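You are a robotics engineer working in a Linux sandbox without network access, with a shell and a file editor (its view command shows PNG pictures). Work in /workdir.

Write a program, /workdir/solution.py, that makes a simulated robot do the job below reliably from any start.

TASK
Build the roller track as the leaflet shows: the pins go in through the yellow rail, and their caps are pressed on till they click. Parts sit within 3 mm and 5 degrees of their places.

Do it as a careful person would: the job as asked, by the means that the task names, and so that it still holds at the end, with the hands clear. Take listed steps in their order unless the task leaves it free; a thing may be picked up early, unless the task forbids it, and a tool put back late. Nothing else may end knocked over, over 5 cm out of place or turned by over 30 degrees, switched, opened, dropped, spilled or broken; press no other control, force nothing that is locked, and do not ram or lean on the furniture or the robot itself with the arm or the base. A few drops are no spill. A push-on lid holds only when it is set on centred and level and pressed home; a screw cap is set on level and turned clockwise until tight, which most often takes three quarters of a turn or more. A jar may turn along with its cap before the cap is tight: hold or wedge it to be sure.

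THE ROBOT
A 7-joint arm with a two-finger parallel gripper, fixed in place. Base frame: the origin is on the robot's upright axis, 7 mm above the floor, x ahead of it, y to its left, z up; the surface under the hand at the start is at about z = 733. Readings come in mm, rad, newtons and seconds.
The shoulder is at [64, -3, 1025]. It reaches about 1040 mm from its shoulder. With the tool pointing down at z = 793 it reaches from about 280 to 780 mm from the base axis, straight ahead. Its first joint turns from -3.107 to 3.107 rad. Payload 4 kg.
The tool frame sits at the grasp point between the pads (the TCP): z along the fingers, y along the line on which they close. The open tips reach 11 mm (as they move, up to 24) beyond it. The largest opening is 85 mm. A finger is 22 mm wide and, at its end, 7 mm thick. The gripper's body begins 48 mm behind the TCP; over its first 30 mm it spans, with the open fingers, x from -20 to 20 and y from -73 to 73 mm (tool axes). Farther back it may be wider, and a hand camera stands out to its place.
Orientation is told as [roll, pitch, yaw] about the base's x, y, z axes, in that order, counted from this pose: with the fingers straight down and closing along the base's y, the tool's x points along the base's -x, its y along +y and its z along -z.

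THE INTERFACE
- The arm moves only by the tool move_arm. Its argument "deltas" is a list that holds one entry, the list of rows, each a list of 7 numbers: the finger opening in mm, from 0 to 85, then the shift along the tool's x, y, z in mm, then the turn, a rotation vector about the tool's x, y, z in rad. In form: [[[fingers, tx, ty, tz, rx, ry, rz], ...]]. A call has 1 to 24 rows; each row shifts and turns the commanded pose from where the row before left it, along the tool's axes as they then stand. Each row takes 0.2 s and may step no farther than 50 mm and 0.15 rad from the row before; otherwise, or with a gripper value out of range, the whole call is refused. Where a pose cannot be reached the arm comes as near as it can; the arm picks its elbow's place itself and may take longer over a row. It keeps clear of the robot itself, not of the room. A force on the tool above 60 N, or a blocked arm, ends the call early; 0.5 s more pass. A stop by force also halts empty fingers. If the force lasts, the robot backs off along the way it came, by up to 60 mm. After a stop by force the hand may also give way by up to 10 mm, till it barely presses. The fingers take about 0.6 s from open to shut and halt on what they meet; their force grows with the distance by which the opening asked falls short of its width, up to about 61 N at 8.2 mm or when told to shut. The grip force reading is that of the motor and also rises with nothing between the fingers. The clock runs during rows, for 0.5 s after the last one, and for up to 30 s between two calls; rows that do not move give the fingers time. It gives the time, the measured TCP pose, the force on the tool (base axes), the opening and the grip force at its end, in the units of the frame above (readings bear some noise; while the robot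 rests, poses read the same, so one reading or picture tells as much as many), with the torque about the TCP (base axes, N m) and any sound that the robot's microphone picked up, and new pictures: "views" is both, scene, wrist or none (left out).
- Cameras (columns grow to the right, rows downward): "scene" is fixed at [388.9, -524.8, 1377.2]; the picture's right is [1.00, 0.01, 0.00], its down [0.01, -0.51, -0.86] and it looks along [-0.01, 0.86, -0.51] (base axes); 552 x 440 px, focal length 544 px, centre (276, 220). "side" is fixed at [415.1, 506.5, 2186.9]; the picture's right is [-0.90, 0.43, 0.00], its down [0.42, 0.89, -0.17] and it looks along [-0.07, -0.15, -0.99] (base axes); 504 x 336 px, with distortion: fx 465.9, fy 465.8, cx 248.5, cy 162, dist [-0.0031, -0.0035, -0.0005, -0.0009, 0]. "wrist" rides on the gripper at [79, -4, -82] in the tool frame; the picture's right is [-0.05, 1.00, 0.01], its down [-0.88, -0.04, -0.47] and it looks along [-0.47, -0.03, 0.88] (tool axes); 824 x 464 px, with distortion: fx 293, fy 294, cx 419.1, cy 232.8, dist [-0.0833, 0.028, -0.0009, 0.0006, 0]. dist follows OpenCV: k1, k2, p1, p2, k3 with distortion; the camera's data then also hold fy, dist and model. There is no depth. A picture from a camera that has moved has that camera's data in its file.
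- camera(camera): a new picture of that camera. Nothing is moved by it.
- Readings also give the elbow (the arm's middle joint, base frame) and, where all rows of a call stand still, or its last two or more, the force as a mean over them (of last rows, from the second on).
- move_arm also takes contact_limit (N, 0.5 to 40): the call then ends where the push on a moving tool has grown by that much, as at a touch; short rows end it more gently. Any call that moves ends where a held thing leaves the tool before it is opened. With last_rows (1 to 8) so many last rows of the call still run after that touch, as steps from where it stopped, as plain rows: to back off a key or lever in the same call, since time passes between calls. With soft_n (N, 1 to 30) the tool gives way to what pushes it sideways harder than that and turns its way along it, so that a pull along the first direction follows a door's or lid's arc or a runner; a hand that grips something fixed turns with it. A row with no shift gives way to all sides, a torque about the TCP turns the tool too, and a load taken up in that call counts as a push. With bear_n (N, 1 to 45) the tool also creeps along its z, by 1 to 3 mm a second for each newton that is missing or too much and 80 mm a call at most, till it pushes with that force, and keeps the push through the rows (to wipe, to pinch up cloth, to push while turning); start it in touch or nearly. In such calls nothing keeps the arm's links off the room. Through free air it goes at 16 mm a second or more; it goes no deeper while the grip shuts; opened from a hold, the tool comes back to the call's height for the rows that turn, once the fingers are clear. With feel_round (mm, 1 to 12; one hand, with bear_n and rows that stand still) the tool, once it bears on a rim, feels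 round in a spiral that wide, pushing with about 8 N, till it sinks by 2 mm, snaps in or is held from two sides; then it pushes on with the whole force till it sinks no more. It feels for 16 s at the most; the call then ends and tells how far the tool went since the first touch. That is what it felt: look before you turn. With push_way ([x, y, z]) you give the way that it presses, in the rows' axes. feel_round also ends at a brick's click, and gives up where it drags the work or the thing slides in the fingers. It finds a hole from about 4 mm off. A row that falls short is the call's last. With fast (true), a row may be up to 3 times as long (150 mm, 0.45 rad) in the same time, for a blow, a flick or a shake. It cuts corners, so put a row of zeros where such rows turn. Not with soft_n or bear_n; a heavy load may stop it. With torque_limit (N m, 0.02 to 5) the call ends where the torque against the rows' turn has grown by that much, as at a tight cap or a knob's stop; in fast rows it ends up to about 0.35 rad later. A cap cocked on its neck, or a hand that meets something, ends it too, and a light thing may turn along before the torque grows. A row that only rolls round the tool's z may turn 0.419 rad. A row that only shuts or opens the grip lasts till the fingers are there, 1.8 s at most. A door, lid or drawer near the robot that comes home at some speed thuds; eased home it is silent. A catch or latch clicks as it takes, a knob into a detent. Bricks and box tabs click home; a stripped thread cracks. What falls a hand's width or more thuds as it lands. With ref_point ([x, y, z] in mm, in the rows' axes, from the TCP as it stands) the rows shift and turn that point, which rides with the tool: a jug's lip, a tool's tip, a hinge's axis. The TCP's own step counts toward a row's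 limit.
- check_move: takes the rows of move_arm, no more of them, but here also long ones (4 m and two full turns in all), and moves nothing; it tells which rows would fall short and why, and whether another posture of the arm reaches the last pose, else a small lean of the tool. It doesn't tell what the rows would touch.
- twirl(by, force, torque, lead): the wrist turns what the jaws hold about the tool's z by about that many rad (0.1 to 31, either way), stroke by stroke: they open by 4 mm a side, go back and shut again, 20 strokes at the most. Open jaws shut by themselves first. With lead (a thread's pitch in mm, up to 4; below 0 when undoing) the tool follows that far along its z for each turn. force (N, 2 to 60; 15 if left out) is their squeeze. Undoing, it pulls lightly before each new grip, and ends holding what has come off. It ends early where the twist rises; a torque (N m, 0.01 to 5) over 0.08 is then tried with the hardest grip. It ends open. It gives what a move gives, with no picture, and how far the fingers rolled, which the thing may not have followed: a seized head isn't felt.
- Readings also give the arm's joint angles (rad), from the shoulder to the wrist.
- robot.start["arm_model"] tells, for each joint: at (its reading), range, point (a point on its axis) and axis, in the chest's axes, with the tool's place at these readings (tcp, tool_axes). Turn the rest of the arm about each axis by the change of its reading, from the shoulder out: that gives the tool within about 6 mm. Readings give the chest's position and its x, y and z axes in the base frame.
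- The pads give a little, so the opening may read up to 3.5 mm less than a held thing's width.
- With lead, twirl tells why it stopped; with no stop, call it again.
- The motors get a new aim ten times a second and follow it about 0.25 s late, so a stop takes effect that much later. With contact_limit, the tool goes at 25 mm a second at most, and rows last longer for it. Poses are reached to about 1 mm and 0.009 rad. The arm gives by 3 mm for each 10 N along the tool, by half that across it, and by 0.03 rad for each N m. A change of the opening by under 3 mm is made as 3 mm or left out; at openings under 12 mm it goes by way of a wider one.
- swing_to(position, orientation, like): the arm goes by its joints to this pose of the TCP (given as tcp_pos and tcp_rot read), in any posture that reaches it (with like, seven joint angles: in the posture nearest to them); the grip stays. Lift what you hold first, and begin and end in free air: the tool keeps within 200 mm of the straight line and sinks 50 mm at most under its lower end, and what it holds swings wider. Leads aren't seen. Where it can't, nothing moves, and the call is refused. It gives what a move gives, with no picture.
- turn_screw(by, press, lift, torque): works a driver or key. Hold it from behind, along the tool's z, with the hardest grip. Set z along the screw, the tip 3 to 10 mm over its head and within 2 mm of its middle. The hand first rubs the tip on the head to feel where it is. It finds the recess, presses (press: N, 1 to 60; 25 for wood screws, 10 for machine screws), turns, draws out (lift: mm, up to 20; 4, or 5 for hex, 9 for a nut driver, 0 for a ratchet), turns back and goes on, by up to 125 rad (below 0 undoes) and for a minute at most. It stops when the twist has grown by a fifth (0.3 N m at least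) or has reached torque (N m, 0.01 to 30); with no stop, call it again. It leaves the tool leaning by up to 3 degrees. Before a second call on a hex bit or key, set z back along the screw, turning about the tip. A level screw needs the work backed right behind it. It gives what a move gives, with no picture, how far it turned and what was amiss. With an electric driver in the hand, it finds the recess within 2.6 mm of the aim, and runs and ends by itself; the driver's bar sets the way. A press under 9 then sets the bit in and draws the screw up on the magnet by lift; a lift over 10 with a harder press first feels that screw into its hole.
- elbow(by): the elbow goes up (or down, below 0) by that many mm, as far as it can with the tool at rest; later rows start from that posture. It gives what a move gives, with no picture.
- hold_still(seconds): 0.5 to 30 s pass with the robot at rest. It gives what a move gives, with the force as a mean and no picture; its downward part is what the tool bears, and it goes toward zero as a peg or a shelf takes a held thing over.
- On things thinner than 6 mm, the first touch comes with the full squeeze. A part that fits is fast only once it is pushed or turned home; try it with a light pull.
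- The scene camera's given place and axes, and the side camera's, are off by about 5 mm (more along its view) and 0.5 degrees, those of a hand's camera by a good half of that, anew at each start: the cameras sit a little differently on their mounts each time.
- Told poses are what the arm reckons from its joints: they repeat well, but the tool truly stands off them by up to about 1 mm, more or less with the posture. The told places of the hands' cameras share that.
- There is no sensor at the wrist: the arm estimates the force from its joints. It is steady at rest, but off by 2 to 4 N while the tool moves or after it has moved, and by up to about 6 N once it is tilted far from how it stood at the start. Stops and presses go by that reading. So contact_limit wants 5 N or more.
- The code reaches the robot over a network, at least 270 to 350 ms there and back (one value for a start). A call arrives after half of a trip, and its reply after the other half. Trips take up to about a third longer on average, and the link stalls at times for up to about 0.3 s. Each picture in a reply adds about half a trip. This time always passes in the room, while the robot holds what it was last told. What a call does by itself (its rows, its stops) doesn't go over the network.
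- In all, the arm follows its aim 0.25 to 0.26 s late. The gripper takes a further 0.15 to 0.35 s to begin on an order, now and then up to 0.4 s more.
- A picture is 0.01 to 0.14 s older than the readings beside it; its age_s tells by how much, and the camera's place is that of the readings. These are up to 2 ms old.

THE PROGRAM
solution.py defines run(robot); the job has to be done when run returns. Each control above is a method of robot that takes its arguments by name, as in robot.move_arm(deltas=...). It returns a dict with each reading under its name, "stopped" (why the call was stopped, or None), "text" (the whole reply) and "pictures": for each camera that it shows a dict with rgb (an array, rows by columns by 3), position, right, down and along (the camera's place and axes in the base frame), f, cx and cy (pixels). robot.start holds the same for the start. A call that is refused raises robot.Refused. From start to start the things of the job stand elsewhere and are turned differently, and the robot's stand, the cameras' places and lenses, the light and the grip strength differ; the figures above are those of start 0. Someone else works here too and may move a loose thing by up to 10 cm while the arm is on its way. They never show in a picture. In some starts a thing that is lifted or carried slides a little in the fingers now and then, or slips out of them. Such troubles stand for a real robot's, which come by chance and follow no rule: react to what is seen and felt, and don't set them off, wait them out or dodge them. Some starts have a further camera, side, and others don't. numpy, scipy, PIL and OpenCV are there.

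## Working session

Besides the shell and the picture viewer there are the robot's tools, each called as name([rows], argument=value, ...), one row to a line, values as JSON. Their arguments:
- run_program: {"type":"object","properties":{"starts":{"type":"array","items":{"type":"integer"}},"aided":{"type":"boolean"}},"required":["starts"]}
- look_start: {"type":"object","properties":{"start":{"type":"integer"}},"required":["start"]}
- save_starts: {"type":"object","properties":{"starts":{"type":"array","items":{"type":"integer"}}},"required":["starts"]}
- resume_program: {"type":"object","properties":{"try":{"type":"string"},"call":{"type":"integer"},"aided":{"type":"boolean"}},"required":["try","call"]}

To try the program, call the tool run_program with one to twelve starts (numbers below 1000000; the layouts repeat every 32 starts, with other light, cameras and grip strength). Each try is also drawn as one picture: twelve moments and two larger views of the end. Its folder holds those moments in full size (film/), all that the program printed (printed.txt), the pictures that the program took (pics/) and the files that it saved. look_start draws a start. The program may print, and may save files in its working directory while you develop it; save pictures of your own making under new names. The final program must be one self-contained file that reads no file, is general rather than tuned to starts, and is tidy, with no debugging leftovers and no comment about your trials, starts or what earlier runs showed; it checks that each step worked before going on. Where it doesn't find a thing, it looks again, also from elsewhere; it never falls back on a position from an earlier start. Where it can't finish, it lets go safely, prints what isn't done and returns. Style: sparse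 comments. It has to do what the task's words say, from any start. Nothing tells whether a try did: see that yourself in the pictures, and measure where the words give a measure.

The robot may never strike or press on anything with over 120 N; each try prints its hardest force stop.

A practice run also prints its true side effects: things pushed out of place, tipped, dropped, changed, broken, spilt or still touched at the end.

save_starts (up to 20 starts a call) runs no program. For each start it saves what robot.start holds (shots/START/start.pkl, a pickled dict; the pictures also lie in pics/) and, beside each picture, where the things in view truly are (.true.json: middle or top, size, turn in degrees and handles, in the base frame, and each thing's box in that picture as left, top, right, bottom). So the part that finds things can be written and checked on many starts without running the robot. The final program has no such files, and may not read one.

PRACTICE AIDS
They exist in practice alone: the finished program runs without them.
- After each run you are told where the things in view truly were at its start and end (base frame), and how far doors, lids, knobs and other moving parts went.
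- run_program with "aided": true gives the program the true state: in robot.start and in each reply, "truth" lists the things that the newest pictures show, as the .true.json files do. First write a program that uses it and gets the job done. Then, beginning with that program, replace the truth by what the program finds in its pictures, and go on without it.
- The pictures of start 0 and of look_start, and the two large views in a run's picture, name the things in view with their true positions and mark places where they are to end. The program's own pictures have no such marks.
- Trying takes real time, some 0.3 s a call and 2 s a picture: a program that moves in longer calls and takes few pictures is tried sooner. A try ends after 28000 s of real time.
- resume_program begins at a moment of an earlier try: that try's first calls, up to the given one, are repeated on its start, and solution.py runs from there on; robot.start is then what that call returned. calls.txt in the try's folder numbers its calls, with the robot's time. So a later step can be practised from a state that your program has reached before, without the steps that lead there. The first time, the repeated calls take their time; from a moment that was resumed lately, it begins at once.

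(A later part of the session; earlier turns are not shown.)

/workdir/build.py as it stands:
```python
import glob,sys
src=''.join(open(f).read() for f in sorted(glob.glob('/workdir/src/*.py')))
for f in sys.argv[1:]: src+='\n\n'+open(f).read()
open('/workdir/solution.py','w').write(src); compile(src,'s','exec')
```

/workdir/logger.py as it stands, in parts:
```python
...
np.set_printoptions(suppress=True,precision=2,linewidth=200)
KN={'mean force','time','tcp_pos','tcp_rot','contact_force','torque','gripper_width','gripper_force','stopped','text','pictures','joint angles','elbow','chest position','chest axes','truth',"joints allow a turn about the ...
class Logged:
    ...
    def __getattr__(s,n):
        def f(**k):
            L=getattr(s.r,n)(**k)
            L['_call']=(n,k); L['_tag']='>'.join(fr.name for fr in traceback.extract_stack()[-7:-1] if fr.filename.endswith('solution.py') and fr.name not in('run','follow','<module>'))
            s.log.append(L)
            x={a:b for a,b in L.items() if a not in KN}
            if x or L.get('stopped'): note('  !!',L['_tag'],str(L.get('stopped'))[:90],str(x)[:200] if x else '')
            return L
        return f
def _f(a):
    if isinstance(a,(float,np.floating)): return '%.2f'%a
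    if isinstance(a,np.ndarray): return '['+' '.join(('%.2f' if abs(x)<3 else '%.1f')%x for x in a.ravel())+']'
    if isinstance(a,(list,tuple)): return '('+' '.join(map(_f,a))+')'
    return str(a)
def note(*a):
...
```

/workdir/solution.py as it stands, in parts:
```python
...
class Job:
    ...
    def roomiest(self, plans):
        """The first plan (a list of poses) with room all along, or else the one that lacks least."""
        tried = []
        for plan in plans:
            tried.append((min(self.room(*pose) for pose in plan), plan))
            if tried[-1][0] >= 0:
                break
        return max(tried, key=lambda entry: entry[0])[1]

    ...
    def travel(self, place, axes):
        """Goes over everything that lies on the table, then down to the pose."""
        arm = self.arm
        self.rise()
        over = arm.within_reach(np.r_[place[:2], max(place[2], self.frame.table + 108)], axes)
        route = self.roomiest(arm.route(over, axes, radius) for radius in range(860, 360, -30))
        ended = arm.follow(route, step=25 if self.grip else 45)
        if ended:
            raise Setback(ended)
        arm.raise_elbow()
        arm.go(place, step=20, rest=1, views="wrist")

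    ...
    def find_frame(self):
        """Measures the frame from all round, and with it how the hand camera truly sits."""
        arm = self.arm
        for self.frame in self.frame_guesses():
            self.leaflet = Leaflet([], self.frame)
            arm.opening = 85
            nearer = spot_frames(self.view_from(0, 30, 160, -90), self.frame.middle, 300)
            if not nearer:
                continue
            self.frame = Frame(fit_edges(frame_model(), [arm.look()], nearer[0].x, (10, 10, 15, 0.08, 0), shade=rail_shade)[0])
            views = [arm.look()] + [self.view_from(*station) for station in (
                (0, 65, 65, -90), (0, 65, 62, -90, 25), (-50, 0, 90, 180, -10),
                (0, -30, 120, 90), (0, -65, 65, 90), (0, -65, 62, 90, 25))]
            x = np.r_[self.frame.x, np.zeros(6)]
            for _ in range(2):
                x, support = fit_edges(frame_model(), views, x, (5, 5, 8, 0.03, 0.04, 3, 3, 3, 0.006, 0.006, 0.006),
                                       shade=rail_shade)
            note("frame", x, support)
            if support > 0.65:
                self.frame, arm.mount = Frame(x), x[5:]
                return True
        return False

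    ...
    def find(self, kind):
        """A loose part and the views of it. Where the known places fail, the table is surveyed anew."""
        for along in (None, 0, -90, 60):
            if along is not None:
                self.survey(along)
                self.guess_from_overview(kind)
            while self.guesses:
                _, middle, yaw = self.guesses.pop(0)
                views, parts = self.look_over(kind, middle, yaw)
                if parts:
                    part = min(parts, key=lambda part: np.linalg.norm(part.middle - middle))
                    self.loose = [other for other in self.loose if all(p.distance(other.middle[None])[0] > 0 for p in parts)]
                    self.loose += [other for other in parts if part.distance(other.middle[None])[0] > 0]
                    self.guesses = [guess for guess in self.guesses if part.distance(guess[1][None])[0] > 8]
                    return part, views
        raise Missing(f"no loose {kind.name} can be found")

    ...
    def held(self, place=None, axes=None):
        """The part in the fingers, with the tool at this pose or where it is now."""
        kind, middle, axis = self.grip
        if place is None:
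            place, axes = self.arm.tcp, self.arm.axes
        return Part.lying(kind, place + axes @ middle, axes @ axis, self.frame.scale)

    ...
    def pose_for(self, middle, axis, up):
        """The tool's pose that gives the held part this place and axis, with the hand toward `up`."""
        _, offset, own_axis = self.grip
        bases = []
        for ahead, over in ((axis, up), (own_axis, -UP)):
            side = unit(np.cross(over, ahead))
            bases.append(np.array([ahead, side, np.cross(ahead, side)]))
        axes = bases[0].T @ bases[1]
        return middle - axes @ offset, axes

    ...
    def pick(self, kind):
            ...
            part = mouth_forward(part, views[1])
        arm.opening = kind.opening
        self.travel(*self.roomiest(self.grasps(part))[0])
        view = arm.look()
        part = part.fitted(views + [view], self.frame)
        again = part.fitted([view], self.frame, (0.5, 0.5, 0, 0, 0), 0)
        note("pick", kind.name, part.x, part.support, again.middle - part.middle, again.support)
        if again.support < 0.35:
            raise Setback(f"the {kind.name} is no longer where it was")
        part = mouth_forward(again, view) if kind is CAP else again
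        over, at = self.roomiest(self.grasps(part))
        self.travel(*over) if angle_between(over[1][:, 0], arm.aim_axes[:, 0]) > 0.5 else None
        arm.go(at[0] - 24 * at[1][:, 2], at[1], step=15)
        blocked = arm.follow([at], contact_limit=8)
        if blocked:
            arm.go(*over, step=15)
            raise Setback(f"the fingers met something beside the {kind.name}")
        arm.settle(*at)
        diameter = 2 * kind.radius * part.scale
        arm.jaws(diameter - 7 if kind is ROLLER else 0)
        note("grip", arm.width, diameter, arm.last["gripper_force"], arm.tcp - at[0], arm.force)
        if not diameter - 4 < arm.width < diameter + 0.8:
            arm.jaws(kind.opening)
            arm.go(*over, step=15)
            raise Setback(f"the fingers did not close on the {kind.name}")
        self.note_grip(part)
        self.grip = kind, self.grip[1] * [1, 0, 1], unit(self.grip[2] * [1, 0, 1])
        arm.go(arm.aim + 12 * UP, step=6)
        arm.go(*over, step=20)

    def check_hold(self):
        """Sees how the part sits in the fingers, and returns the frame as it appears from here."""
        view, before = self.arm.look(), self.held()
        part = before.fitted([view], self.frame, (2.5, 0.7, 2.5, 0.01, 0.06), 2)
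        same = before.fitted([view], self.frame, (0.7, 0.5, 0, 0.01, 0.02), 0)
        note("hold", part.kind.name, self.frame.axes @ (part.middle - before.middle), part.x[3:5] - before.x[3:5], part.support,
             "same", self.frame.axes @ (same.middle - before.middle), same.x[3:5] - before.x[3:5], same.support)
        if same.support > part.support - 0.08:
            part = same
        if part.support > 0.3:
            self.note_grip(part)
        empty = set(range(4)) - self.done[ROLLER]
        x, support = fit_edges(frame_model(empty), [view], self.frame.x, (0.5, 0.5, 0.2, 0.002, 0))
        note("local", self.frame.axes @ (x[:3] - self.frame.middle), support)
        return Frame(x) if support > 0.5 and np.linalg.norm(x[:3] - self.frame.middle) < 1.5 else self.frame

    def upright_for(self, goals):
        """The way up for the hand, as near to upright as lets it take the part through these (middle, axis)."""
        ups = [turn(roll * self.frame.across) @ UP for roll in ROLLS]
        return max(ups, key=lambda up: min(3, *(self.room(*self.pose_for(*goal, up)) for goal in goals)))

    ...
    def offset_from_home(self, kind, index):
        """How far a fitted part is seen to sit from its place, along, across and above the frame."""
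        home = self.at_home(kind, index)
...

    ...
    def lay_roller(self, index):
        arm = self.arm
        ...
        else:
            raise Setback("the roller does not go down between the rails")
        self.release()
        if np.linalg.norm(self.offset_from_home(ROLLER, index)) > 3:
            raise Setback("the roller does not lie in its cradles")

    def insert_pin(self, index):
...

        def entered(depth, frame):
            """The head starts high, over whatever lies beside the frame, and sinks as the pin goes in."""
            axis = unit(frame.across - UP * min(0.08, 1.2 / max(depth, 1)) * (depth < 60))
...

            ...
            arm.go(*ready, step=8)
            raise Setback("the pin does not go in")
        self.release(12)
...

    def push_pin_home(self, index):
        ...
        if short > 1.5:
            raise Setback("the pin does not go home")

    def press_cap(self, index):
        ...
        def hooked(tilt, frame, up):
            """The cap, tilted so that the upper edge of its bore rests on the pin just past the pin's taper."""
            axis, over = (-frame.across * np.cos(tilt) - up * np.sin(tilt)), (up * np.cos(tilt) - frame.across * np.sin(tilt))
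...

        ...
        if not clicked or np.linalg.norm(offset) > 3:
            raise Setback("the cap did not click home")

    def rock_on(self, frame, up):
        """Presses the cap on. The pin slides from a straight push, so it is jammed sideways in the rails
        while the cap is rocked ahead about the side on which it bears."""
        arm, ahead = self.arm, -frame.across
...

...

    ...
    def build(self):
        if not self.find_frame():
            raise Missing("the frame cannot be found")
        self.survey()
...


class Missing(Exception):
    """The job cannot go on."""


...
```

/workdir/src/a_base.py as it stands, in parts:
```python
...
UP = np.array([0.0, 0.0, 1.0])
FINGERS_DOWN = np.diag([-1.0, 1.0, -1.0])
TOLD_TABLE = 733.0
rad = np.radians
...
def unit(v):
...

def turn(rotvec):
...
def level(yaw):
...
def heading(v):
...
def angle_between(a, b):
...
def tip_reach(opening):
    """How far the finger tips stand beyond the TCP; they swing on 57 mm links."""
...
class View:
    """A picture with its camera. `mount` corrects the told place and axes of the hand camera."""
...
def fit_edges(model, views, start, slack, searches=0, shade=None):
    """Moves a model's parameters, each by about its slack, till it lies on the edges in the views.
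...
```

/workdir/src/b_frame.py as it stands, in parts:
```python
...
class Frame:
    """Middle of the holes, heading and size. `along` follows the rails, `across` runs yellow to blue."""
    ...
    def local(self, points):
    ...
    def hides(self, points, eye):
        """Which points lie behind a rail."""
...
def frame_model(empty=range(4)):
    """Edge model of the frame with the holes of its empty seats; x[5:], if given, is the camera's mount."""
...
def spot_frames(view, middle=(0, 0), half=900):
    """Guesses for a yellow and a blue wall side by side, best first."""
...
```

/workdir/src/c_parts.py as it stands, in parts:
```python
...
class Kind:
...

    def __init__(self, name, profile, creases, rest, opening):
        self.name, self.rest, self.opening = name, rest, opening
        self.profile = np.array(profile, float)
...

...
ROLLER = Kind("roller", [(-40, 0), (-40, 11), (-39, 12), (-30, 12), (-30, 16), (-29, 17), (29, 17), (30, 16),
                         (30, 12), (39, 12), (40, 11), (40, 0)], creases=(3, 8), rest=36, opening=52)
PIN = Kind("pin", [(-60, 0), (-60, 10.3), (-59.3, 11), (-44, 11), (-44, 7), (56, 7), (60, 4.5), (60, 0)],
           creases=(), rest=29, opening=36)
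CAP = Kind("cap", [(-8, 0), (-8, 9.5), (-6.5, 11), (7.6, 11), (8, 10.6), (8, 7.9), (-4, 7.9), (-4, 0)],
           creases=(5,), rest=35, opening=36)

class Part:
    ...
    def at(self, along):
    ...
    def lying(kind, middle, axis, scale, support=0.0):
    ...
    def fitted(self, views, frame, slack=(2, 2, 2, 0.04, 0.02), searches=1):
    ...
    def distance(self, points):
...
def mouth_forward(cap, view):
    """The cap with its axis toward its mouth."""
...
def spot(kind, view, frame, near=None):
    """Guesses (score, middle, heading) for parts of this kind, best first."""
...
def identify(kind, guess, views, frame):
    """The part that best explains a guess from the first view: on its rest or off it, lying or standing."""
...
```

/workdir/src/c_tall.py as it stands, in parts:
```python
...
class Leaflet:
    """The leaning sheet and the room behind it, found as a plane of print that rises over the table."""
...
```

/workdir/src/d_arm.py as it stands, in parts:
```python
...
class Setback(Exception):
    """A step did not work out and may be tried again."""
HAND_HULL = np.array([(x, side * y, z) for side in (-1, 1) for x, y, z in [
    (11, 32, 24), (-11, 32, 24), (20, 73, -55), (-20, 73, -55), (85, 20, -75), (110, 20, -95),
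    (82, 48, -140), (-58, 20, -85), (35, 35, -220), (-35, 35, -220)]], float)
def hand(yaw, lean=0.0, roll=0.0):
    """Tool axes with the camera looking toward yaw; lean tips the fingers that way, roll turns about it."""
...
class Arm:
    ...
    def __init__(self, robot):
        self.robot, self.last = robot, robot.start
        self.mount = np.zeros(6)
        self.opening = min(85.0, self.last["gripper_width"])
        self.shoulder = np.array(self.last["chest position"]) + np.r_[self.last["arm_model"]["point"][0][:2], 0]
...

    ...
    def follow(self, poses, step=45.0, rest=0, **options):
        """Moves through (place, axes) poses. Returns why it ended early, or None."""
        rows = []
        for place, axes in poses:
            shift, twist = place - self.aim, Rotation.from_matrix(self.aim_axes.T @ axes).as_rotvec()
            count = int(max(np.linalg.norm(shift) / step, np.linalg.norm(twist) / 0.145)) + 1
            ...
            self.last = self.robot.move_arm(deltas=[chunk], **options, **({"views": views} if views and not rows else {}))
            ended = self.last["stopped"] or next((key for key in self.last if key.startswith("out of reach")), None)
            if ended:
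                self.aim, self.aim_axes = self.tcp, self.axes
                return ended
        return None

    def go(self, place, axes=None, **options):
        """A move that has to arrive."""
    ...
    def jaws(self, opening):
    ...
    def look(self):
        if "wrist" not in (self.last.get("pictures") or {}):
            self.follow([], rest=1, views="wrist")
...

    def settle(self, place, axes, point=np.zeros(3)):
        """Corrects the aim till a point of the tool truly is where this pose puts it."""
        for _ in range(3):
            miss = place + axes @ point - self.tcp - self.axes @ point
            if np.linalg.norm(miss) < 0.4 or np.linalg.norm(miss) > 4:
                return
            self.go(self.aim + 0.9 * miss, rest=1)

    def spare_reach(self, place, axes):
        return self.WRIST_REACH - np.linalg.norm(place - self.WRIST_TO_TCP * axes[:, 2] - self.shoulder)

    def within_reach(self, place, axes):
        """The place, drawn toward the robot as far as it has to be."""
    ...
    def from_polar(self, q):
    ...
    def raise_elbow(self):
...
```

View /workdir/v/a.png

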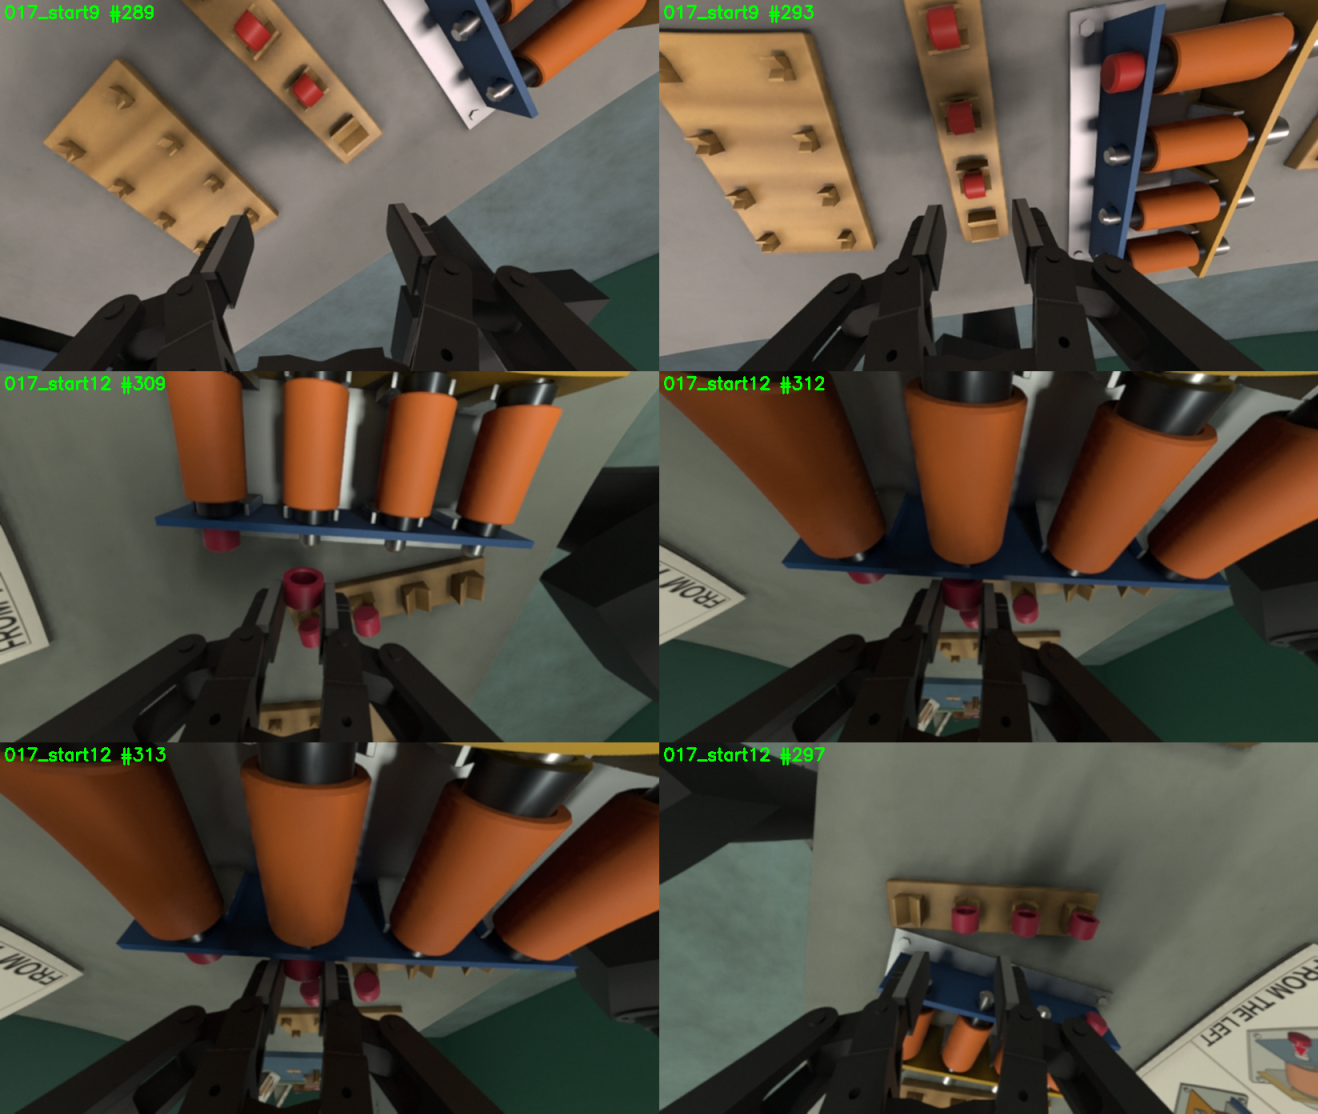

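```bash
cd /workdir && cp -r src src_v1 && python3 - <<'E'
import re
p='src/d_arm.py'; s=open(p).read()
s=s.replace('''        self.mount = np.zeros(6)
''','''        self.mount, self.clicks = np.zeros(6), 0
''')
s=s.replace('''        rows = []
        for place, axes in poses:
''','''        rows, first_axes = [], self.aim_axes
        for place, axes in poses:
''')
s=s.replace('''            ended = self.last["stopped"] or next((key for key in self.last if key.startswith("out of reach")), None)
            if ended:
                self.aim, self.aim_axes = self.tcp, self.axes
                return ended
        return None
''','''            self.clicks += any(sound in str(self.last.get("heard")) for sound in ("snap", "click"))
            ended = self.last["stopped"] or next((key for key in self.last if key.startswith("out of reach")), None)
            if ended:
                self.anchor(1, 0 if self.last["stopped"] and np.allclose(first_axes, self.aim_axes, atol=1e-3) else 1)
                return ended
        return None

    def anchor(self, place_share, axes_share):
        """Draws the reckoned aim toward the measured pose."""
        self.aim = self.aim + place_share * (self.tcp - self.aim)
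        self.aim_axes = self.aim_axes @ turn(axes_share * Rotation.from_matrix(self.aim_axes.T @ self.axes).as_rotvec())
''')
a=s.index('    def settle('); b=s.index('    def spare_reach')
s=s[:a]+'''    def settle(self, place, axes, point=np.zeros(3)):
        """Goes through free air and corrects the aim till a point of the tool truly is where this pose puts it."""
        for share in (0.8, 0.6, 0.5, 0):
            self.go(place, axes, step=12, rest=1)
            miss = self.tcp - place + (self.axes - axes) @ point
            self.aim = self.aim + share * miss
            if np.linalg.norm(miss) < 0.6:
                return

'''+s[b:]
open(p,'w').write(s)

p='src/c_parts.py'; s=open(p).read()
s=s.replace('''    def __init__(self, name, profile, creases, rest, opening):
        self.name, self.rest, self.opening = name, rest, opening''','''    def __init__(self, name, profile, creases, rest, home):
        self.name, self.rest, self.home = name, rest, home''')
s=s.replace('rest=36, opening=52','rest=36, home=0').replace('rest=29, opening=36','rest=29, home=-2').replace('rest=35, opening=36','rest=35, home=54.4')
open(p,'w').write(s)
E
cat > src/e_job.py <<'E'


# ---------------------------------------------------------------- the job

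ROLLS = rad(sorted(range(-36, 37, 3), key=abs))
LEAST_SUPPORT = {ROLLER: 0.45, PIN: 0.45, CAP: 0.5}
SEATS = (3, 2, 1, 0)


class Stuck(Exception):
    """The job cannot go on."""


def finger_points(opening):
    """Points on the ends of the fingers, in the tool frame."""
    tip = tip_reach(opening)
    return np.array([(x * width, side * (opening / 2 + y), tip - back) for side in (-1, 1) for x in (-1, -0.5, 0, 0.5, 1)
                     for width, y, back in ((11, 0, 0), (11, 4, 0), (11, 7.5, 0), (8, 13, 3), (11, 13, 12), (11, 15, 25),
                                            (11, 16, 38), (14, 32, 42))])


class Job:
    def __init__(self, robot):
        self.robot, self.arm = robot, Arm(robot)
        self.frame = self.leaflet = self.grip = self.source = None
        self.overview, self.guesses, self.loose = [], [], []
        self.done = {ROLLER: set(), PIN: set(), CAP: set()}

    # ------------------------------------------------------------ getting about

    def room(self, place, axes):
        """Millimetres to spare at a pose: in reach, and to the leaflet, the frame and the table."""
        hull = place + HAND_HULL @ axes.T
        body = hull[HAND_HULL[:, 2] < 0]
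        if self.grip:
            hull = np.vstack([hull, self.held(place, axes).at(self.grip[0].half + 10)])
        return min(self.arm.spare_reach(place, axes), self.leaflet.distance(hull).min() - 10,
                   self.frame.distance(body).min() - 6, body[:, 2].min() - self.frame.table - 55)

    def finger_room(self, place, axes, opening):
        points = place + finger_points(opening) @ axes.T
        return min(thing.distance(points).min() for thing in self.loose + self.fitted_parts() + [self.frame])

    def roomiest(self, plans, room=None):
        """The first plan (a list of poses) with room all along, or else the one that lacks least."""
        tried = []
        for plan in plans:
            tried.append((room(plan) if room else min(self.room(*pose) for pose in plan), plan))
            if tried[-1][0] >= 0:
                break
        return max(tried, key=lambda entry: entry[0])[1]

    def rise(self):
        arm, height = self.arm, self.frame.table + 108
        if arm.aim[2] < height - 4:
            arm.go(arm.within_reach(np.r_[arm.aim[:2], height], arm.aim_axes), step=25)

    def travel(self, place, axes):
        """Goes over everything that lies on the table, then down to the pose."""
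        arm = self.arm
        self.rise()
        over = arm.within_reach(np.r_[place[:2], max(place[2], self.frame.table + 108)], axes)
        route = self.roomiest(arm.route(over, axes, radius) for radius in range(860, 360, -30))
        ended = arm.follow(route, step=25 if self.grip else 45)
        if ended:
            raise Setback(ended)
        arm.raise_elbow()
        arm.anchor(0.8, 0.3)
        arm.go(place, axes, step=20, rest=1, views="wrist")

    def view_from(self, along, across, up, facing, lean=0):
        frame, arm = self.frame, self.arm
        axes = hand(frame.yaw + rad(facing), rad(lean))
        self.travel(arm.within_reach(frame.middle + np.array([along, across, up]) @ frame.axes, axes), axes)
        return arm.look()

    # ------------------------------------------------------------ finding things

    def frame_guesses(self):
        start, arm = self.robot.start, self.arm
        for camera in ("scene", "wrist", "side"):
            if camera in start["pictures"]:
                yield from spot_frames(View(start, camera))
        for bearing in rad([0, 45, 90, 135, -45, -90, -135]):
            arm.go(arm.within_reach(np.r_[arm.aim[:2], TOLD_TABLE + 330], arm.aim_axes))
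            arm.follow(arm.route(*arm.from_polar(np.r_[460, bearing, arm.aim[2], -np.pi / 2, 0, 0, 0]), 460))
            yield from spot_frames(arm.look())
            yield from spot_frames(View({**arm.last, **self.robot.camera(camera="scene")}, "scene"))

    def find_frame(self):
        """Measures the frame from all round, and with it how the hand camera truly sits."""
        arm = self.arm
        for self.frame in self.frame_guesses():
            self.leaflet = Leaflet([], self.frame)
            arm.opening = 85
            nearer = spot_frames(self.view_from(0, 30, 160, -90), self.frame.middle, 300)
            if not nearer:
                continue
            self.frame = Frame(fit_edges(frame_model(), [arm.look()], nearer[0].x, (10, 10, 15, 0.08, 0), shade=rail_shade)[0])
            views = [arm.look()] + [self.view_from(*station) for station in (
                (0, 65, 65, -90), (0, 65, 62, -90, 25), (-50, 0, 90, 180, -10),
                (0, -30, 120, 90), (0, -65, 65, 90), (0, -65, 62, 90, 25))]
            x = np.r_[self.frame.x, np.zeros(6)]
            for _ in range(2):
                x, support = fit_edges(frame_model(), views, x, (5, 5, 8, 0.03, 0.04, 3, 3, 3, 0.006, 0.006, 0.006),
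                                       shade=rail_shade)
            note("frame", x, support)
            if support > 0.65:
                self.frame, arm.mount = Frame(x), x[5:]
                return
        raise Stuck("the frame cannot be found")

    def survey(self, along=0):
        self.arm.opening = 85
        stations = [(along, v, 210, 90 if v < 0 else -90, -5) for v in (-330, -200, -70, 70, 200, 330)]
        if self.frame.local(self.arm.tcp)[1] > 0:
            stations.reverse()
        self.overview = [self.view_from(*station) for station in stations]
        self.leaflet = Leaflet(self.overview, self.frame)

    def at_home(self, kind, index, frame=None):
        frame = frame or self.frame
        return Part.lying(kind, frame.seat(index, kind.home) - 0.5 * UP, frame.across * (-1 if kind is CAP else 1), frame.scale)

    def fitted_parts(self):
        return [self.at_home(kind, index) for kind in self.done for index in self.done[kind]]

    def spot_loose(self, kind, views, near=None):
        guesses = []
        for guess, view in sorted(((guess, view) for view in views for guess in spot(kind, view, self.frame, near)),
                                  key=lambda entry: -entry[0][0]):
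            taken = self.fitted_parts() + [Part(kind, [*middle, yaw, 0, self.frame.scale]) for _, middle, yaw in guesses]
            if not self.leaflet.hides(guess[1], view.eye) and all(part.distance(guess[1][None])[0] > 5 for part in taken):
                guesses.append(guess)
        return guesses

    def look_over(self, kind, middle, yaw):
        """Views of a place, from nearly above and from both sides, and the parts that they show."""
        arm = self.arm
        stations = np.array([(-45, 0, -135), (20, 55, -105), (20, -55, -105)] if kind is PIN else
                            [(-60, 0, -100), (-5, 50, -78), (-5, -50, -78)])
        ways = sorted((yaw, yaw + np.pi), key=lambda way: level(way) @ arm.aim_axes[:, 0])
        plans = ([(middle + axes @ station, axes) for station in stations * [1, spread, 1]]
                 for spread in (1, 0.7) for axes in (hand(way, 0, roll) for roll in ROLLS for way in ways))
        arm.opening = 80
        views = []
        for place, axes in self.roomiest(plans):
            self.travel(arm.within_reach(place, axes), axes)
            views.append(arm.look())
        parts = [identify(kind, guess, views, self.frame) for guess in self.spot_loose(kind, views[:1], middle)[:5]]
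        note("seen", kind.name, middle, parts)
        return views, [part for part in parts if part.support > LEAST_SUPPORT[kind]]

    def find(self, kind):
        """A loose part and the views of it. Where the known places fail, the table is surveyed anew."""
        for along in (None, 0, -90, 60):
            if along is not None:
                self.survey(along)
                self.guess_from_overview(kind)
            put_off = 0
            while self.guesses:
                _, middle, yaw = self.guesses.pop(0)
                views, parts = self.look_over(kind, middle, yaw)
                if not parts:
                    continue
                part = min(parts, key=lambda part: np.linalg.norm(part.middle - middle))
                self.loose = [other for other in parts if part.distance(other.middle[None])[0] > 0]
                self.guesses = [guess for guess in self.guesses if part.distance(guess[1][None])[0] > 8]
                off_centre = np.linalg.norm(part.middle - middle) > 35
                crowded = self.loose and self.grasp_room(self.best_grasp(part)) < 0
                if put_off > 3 or not (off_centre or crowded):
                    return part, views
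                put_off += 1
                self.guesses.insert(0 if off_centre else 1, (1, part.middle, part.yaw))
        raise Stuck(f"no loose {kind.name} can be found")

    def guess_from_overview(self, kind):
        guesses, wanted = self.spot_loose(kind, self.overview), 4 - len(self.done[kind])
        self.guesses = sorted(guesses[:wanted], key=lambda guess: np.linalg.norm(guess[1] - self.arm.shoulder))
        if kind is CAP and len(self.guesses) > 1:
            crosswise = heading(self.guesses[0][1] - self.guesses[-1][1]) + np.pi / 2
            self.guesses = [(score, middle, crosswise) for score, middle, _ in self.guesses]
        self.guesses += [guess for guess in guesses[wanted:] if self.arm.spare_reach(guess[1], FINGERS_DOWN) > -130][:2]
        note("guesses", kind.name, [(round(g[0], 2), g[1][:2]) for g in self.guesses])

    # ------------------------------------------------------------ holding things

    def held(self, place=None, axes=None):
        """The part in the fingers, with the tool at this pose or where it is now."""
        kind, middle, axis = self.grip
        if place is None:
            place, axes = self.arm.tcp, self.arm.axes
        return Part.lying(kind, place + axes @ middle, axes @ axis, self.frame.scale)

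    def keep_grip(self, part):
        self.grip = part.kind, (part.middle - self.arm.tcp) @ self.arm.axes, part.axis @ self.arm.axes

    def pose_for(self, middle, axis, up):
        """The tool's pose that gives the held part this place and axis, with the hand toward `up`."""
        _, offset, own_axis = self.grip
        bases = []
        for ahead, over in ((axis, up), (own_axis, -UP)):
            side = unit(np.cross(over, ahead))
            bases.append(np.array([ahead, side, np.cross(ahead, side)]))
        axes = bases[0].T @ bases[1]
        return middle - axes @ offset, axes

    def grasps(self, part):
        """Ways to take a part as (place, axes, opening), plainest first."""
        kind, diameter = part.kind, 2 * part.kind.radius * part.scale
        on_rest = part.middle[2] - self.frame.table > (kind.rest - 4) * part.scale
        along, usual_lean, usual_depth, free_depth = {
            ROLLER: (0, 0, 11, 22), PIN: (-56, rad(20), 7, 17), CAP: (-6.7, 0, 8, 22)}[kind]
        if not on_rest:
            free_depth = diameter / 2 - 1.5
        ways = [part.yaw] if kind is PIN else [part.yaw, part.yaw + np.pi]
        choices = [(abs(roll) + 2 * abs(extra) + 0.05 * level(way) @ self.arm.aim_axes[:, 0] - gap / 60,
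                    way, usual_lean + extra, roll, diameter + gap)
                   for way in ways for extra in rad([0, -6, 6, -12, -20, -30, -40]) for roll in ROLLS for gap in (14, 7)]
        for _, way, lean, roll, opening in sorted(choices):
            corner = 11 * abs(np.sin(lean))
            depth = min(usual_depth, free_depth - corner - (opening / 2 + 9) * abs(np.sin(roll)))
            if kind is CAP and on_rest:
                depth = min(depth, 3.9 - corner)
            if depth > 1.5:
                axes = hand(way, lean, roll)
                yield part.at(along) - (tip_reach(diameter) - depth) * axes[:, 2], axes, opening

    def grasp_room(self, grasp):
        place, axes, opening = grasp
        return min(self.room(place, axes), self.room(place - 50 * axes[:, 2], axes), self.finger_room(*grasp) - 1)

    def best_grasp(self, part):
        return self.roomiest(self.grasps(part), self.grasp_room)

    def pick(self, kind):
        arm = self.arm
        part, views = self.find(kind)
        self.guesses.insert(0, (1, part.middle, part.yaw))
        if kind is CAP:
            part = mouth_forward(part, views[1])
        place, axes, arm.opening = self.best_grasp(part)
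        arm.opening += 10
        self.travel(place - 50 * axes[:, 2], axes)
        view = arm.look()
        part = part.fitted(views + [view], self.frame)
        again = part.fitted([view], self.frame, (0.5, 0.5, 0, 0, 0), 0)
        note("pick", kind.name, part, again)
        if again.support < 0.5 * part.support or again.support < 0.25:
            raise Setback(f"the {kind.name} is no longer where it was")
        part = mouth_forward(again, view) if kind is CAP else again
        place, axes, arm.opening = self.best_grasp(part)
        note("grasp", np.degrees(Rotation.from_matrix(axes @ FINGERS_DOWN).as_euler("ZXY")), arm.opening, self.grasp_room((place, axes, arm.opening)))
        over = place - 50 * axes[:, 2], axes
        if angle_between(axes[:, 0], arm.aim_axes[:, 0]) > 0.5:
            self.travel(*over)
        arm.settle(place - (kind.radius + 14) * axes[:, 2], axes)
        if arm.follow([(place, axes)], contact_limit=8):
            note("met", (place - arm.tcp) @ axes)
            if (place - arm.tcp) @ axes[:, 2] > (1.5 if kind is CAP else 4):
                arm.go(*over, step=15)
                raise Setback(f"the fingers met something beside the {kind.name}")
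            arm.go(arm.aim - axes[:, 2])
        diameter, opening = 2 * kind.radius * part.scale, arm.opening
        arm.jaws(diameter - 7 if kind is ROLLER else 0)
        note("grip", arm.width, diameter, arm.last["gripper_force"], (arm.tcp - place) @ axes, arm.force)
        if not diameter - 3 < arm.width < diameter + 1.2:
            arm.jaws(opening)
            arm.go(*over, step=15)
            raise Setback(f"the fingers did not close on the {kind.name}")
        self.keep_grip(part)
        self.grip, self.source = (kind, self.grip[1] * [1, 0, 1], unit(self.grip[2] * [1, 0, 1])), part
        self.guesses.pop(0)
        arm.go(arm.aim + 12 * UP, step=6)
        arm.go(*over, step=20)

    def check_hold(self):
        """Sees how the part sits in the fingers, and returns the frame as it appears from here."""
        view, before = self.arm.look(), self.held()
        part = before.fitted([view], self.frame, (2.5, 0.7, 2.5, 0.01, 0.06), 2)
        same = before.fitted([view], self.frame, (0.7, 0.5, 0.3, 0.01, 0.02), 0)
        note("hold", part.kind.name, self.frame.axes @ (part.middle - before.middle), part.x[3:5] - before.x[3:5], part.support, "same", self.frame.axes @ (same.middle - before.middle), same.x[3:5] - before.x[3:5], same.support)
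        if same.support > part.support - 0.08:
            part = same
        if part.support > 0.3:
            self.keep_grip(part)
        empty = set(SEATS) - self.done[ROLLER]
        x, support = fit_edges(frame_model(empty), [view], self.frame.x, (0.5, 0.5, 0.2, 0.002, 0))
        note("local", self.frame.axes @ (x[:3] - self.frame.middle), support)
        return Frame(x) if support > 0.5 and np.linalg.norm(x[:3] - self.frame.middle) < 1.5 else self.frame

    def upright_for(self, goals):
        """The way up for the hand, as near to upright as lets it take the part through these (middle, axis)."""
        ups = [turn(roll * level(heading(goals[0][1]))) @ UP for roll in ROLLS]
        return max(ups, key=lambda up: min(3, *(self.room(*self.pose_for(*goal, up)) for goal in goals)))

    def release(self, by=9):
        self.arm.jaws(self.arm.width + by)
        self.grip = None
        self.arm.follow([(self.arm.aim - 35 * self.arm.aim_axes[:, 2], self.arm.aim_axes)], step=15)

    def put_back(self):
        """Lays the held part down where it was taken."""
        middle, axis = self.source.middle, level(self.source.yaw)
        up = self.upright_for([(middle + 30 * UP, axis)])
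        self.travel(*self.pose_for(middle + 30 * UP, axis, up))
        self.arm.follow([self.pose_for(middle, axis, up)], step=3, contact_limit=6)
        self.guesses.insert(0, (1, middle, self.source.yaw))
        self.release()

    def offset_from_home(self, kind, index):
        """How far a fitted part is seen to sit from its place, along, across and above the frame."""
        home = self.at_home(kind, index)
        part = home.fitted([self.arm.look()], self.frame, (3, 1, 0, 0.02, 0))
        note("home", kind.name, index, self.frame.axes @ (part.middle - home.middle), part.support)
        return self.frame.axes @ (part.middle - home.middle) if part.support > 0.3 else np.full(3, np.inf)

    # ------------------------------------------------------------ the three steps

    def lay_roller(self, index):
        arm = self.arm
        way = np.sign(self.held().axis @ self.frame.across)
        goal = self.frame.seat(index) + 42 * UP, way * self.frame.across
        up = self.upright_for([goal])
        self.travel(*self.pose_for(*goal, up))
        frame = self.check_hold()
        for aside in (0, 1, -1, 2, -2, 3.2, -3.2):
            seat = frame.seat(index, aside)
            arm.settle(*self.pose_for(seat + 28 * UP, way * frame.across, up))
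            arm.follow([self.pose_for(seat - 1.5 * UP, way * frame.across, up)], contact_limit=7)
            note("lowered", aside, frame.local(self.held().middle), frame.axes @ arm.force)
            if frame.local(self.held().middle)[2] < 3:
                break
        else:
            raise Setback("the roller does not go down between the rails")
        self.release()
        if np.linalg.norm(self.offset_from_home(ROLLER, index)) > 3:
            raise Setback("the roller does not lie in its cradles")

    def insert_pin(self, index):
        arm = self.arm

        def entered(depth, frame, aside=0, above=0):
            """The head starts high, over whatever lies beside the frame, and sinks as the pin goes in."""
            axis = unit(frame.across - UP * np.interp(depth, (8, 20, 40), (0.07, 0.025, 0)))
            hole = frame.seat(index, -Frame.HALF_WIDTH) + aside * frame.along + above * UP
            return hole + (depth - PIN.half) * frame.scale * axis, axis

        def depth_now():
            return frame.local(self.held().at(PIN.half))[1] + Frame.HALF_WIDTH

        def push_to(depth, step, *offset):
            """Goes on after a bump for as long as the pin gains ground."""
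            for _ in range(8):
                start = depth_now()
                stops = [d for d in (8, 20, 40) if start + 2 < d < depth] + [depth]
                ended = arm.follow([self.pose_for(*entered(d, frame, *offset), up) for d in stops], step=step, contact_limit=16)
                note("pin in", depth_now(), offset, frame.axes @ (self.held().at(PIN.half - depth_now()) - frame.seat(index, -46)), frame.axes @ arm.force)
                if not ended or depth_now() < start + 0.7:
                    break
            return depth_now()

        first, axis = entered(-8, self.frame)
        up = self.upright_for([(first + 25 * UP, axis), entered(104, self.frame)])
        self.travel(*self.pose_for(first + 14 * UP, axis, up))
        frame = self.check_hold()
        for offset in ((0, 0), (0, 3), (0, -3), (3, 0), (-3, 0), (0, 6), (0, -6)):
            ready = self.pose_for(*entered(-4, frame, *offset), up)
            arm.settle(*ready, self.grip[1] + PIN.half * frame.scale * self.grip[2])
            if push_to(14, 2, *offset) > 10:
                head = self.held().at(-52)
                axis = unit(frame.seat(index, -Frame.HALF_WIDTH + 2) - head)
                self.keep_grip(Part.lying(PIN, head + 52 * frame.scale * axis, axis, frame.scale))
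                push_to(99, 4)
                break
        if depth_now() < 80:
            arm.follow([self.pose_for(*entered(d, frame), up) for d in (40, 20, 8, -12) if d < depth_now()], step=6)
            raise Setback("the pin does not go in")
        self.release(12)
        self.done[PIN].add(index)
        self.push_pin_home(index)

    def push_pin_home(self, index):
        """Pushes on the head with the edge of the fingers; a held cap stays behind that edge."""
        arm, frame = self.arm, self.frame
        facing, aside = 1, 0
        if self.grip:
            facing, aside = np.sign(self.grip[2][0]), arm.width / 2 + 4
        else:
            arm.opening = 0
        head = self.at_home(PIN, index).at(-PIN.half) - 11 * frame.across
        plans = ([(head + way - axes @ [0, aside, tip_reach(0) - 5], axes)
                  for way in (30 * UP - 30 * frame.across, -30 * frame.across, 6 * frame.across)]
                 for axes in (hand(frame.yaw + facing * np.pi / 2, 0, roll) for roll in ROLLS))
        over, behind, through = self.roomiest(plans)
        self.travel(*over)
        arm.follow([behind], contact_limit=8)
        for limit in (12, 20, 30):
            arm.follow([through], step=3, contact_limit=limit)
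            short = (head - arm.tcp) @ frame.across
            note("pushed", short, frame.axes @ arm.force)
            if short < 1.3:
                break
        arm.go(arm.aim - 12 * frame.across, step=10)
        arm.go(*over, step=20)
        if short > 2:
            raise Setback("the pin does not go home")

    def press_cap(self, index):
        arm, scale = self.arm, self.frame.scale

        def hooked(tilt, frame, up):
            """The cap, tilted so that the upper edge of its bore rests on the pin just past the pin's taper."""
            axis, over = (-frame.across * np.cos(tilt) - up * np.sin(tilt)), (up * np.cos(tilt) - frame.across * np.sin(tilt))
            rest = self.at_home(PIN, index, frame).at(PIN.half - 6.3) + 7 * scale * up
            return rest - scale * (7.4 * axis + 7.3 * over), axis

        if index in self.shifted_pins:
            self.push_pin_home(index)
        tilt = rad(25)
        first, axis = hooked(tilt, self.frame, UP)
        up = self.upright_for([(first + 25 * UP, axis), hooked(0, self.frame, UP)])
        middle, axis = hooked(0, self.frame, up)
        self.travel(*self.pose_for(middle + 14 * self.frame.across + 24 * UP, axis, up))
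        frame = self.check_hold()
        place, axes = self.pose_for(*hooked(tilt, frame, up), up)
        arm.go(place + 9 * frame.across + 20 * up, axes, step=10)
        arm.settle(place + 9 * frame.across + 1.5 * up, axes)
        self.shifted_pins.add(index)
        clicks = arm.clicks
        try:
            arm.go(place + 1.5 * up, step=3, rest=2)
            note("over", frame.axes @ (arm.tcp - place), frame.axes @ arm.force)
            arm.go(place - 3.5 * up, step=2, rest=2)
            note("rests", frame.axes @ (arm.tcp - place), frame.axes @ arm.force)
            poses = [self.pose_for(*hooked(angle, frame, up), up) for angle in np.linspace(tilt, 0, 9)[1:]]
            arm.follow([(place - 3.5 * up, axes) for place, axes in poses], rest=2)
            note("level", frame.axes @ (arm.tcp - poses[-1][0]), frame.axes @ arm.force)
            self.rock_on(frame, up, clicks)
        except Setback:
            arm.follow([(arm.aim + 18 * frame.across, arm.aim_axes)], step=3)
            raise
        self.release(12)
        if np.linalg.norm(self.offset_from_home(CAP, index)) > 3:
            raise Setback("the cap is not seen on its pin")

    def rock_on(self, frame, up, clicks):
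        """Presses the cap on. The pin slides from a straight push, so it is jammed sideways in the rails
        while the cap is rocked ahead about the side on which it bears."""
        arm, ahead = self.arm, -frame.across
        side = np.cross(up, ahead)
        centre = self.held().at(4.5)

        def pose(advance, aside, angle):
            axis = turn(angle * up) @ ahead
            return self.pose_for(centre + advance * ahead + aside * side - 4.5 * frame.scale * axis, axis, up)

        advance = angle = 0.0
        for stroke in range(18):
            way, load = (-1) ** stroke, 9 + max(0, stroke - 3) * 1.5
            arm.go(*pose(advance, way * load, angle), step=5, rest=2)
            loaded = frame.axes @ arm.force
            if abs((self.held().at(4.5) - centre) @ side) > 0.6 * load:
                break
            for goal in (0, -0.1 * way):
                if arm.clicks == clicks:
                    advance, angle = advance + 7 * abs(goal - angle), goal
                    arm.go(*pose(advance, way * load, angle), rest=2)
            now = self.held().at(4.5) - centre
            note("rock", stroke, "cmd", round(advance, 1), "now", frame.axes @ now, "gap", frame.local(self.held().at(8))[1] - 46, loaded, frame.axes @ arm.force, arm.width)
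            advance = now @ ahead
            if arm.clicks > clicks:
                break
        arm.go(*pose(advance, 0, 0), step=3, rest=2)
        note("rocked", frame.axes @ (self.held().at(4.5) - centre), frame.axes @ arm.force)
        if arm.clicks == clicks:
            raise Setback("the cap did not click")

    def fit_one(self, kind):
        """Fits one more part, trying again after setbacks."""
        index = next(index for index in SEATS if index not in self.done[kind])
        fit = {ROLLER: self.lay_roller, PIN: self.insert_pin, CAP: self.press_cap}[kind]
        tries = 0
        for _ in range(9):
            try:
                if self.grip and tries >= 2:
                    self.put_back()
                if not self.grip:
                    tries = 0
                    self.pick(kind)
                tries += 1
                fit(index)
                self.done[kind].add(index)
                return
            except (Setback, self.robot.Refused) as trouble:
                note("SETBACK", str(trouble))
                print(f"Trying again: {trouble}")
                self.arm.follow([], rest=3)
                if self.grip and self.arm.width < self.arm.opening + 2.5:
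                    self.guesses.insert(0, (1, np.r_[self.held().middle[:2], self.frame.table + kind.rest], self.held().yaw))
                    self.grip = None
                if index in self.done[kind]:
                    return
        raise Stuck(f"a {kind.name} cannot be fitted")

    def build(self):
        self.shifted_pins = set()
        self.find_frame()
        self.survey()
        for kind in (ROLLER, PIN, CAP):
            self.guess_from_overview(kind)
            while len(self.done[kind]) < 4:
                self.fit_one(kind)
        self.view_from(0, 30, 120, -90)


def run(robot):
    try:
        Job(robot).build()
    except Stuck as trouble:
        print("Not done:", trouble)
E
python3 - <<'E'
p='/workdir/logger.py'; s=open(p).read()
s=s.replace('''def _f(a):
''','''def _truth(part):
    for l in LOG[::-1][:6]:
        T=[np.array(t['centre']) for t in l.get('truth') or [] if t['name'].endswith(part.kind.name)]
        if T:
            e=min((part.middle-c for c in T),key=np.linalg.norm)
            if np.linalg.norm(e)<25: return ' err'+_f(turn(-part.yaw*UP)@e)
    return ''
def _f(a):
    if isinstance(a,Part): return '<%.0f,%.0f,%.1f y%.0f s%.0f @%.2f%s>'%(*a.middle,np.degrees(a.yaw)%360,np.degrees(a.slope),a.support,_truth(a))
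''').replace("('%.2f' if abs(x)<3 else '%.1f')","('%.2f' if abs(x)<1 else '%.1f')")
s=s.replace("""x={a:b for a,b in L.items() if a not in KN}""","""x={a:b for a,b in L.items() if a not in KN and not a.startswith('stopped')}""").replace("[:90]","[:60]")
open(p,'w').write(s)
E
python3 build.py logger.py
```

```text
(no output)
```

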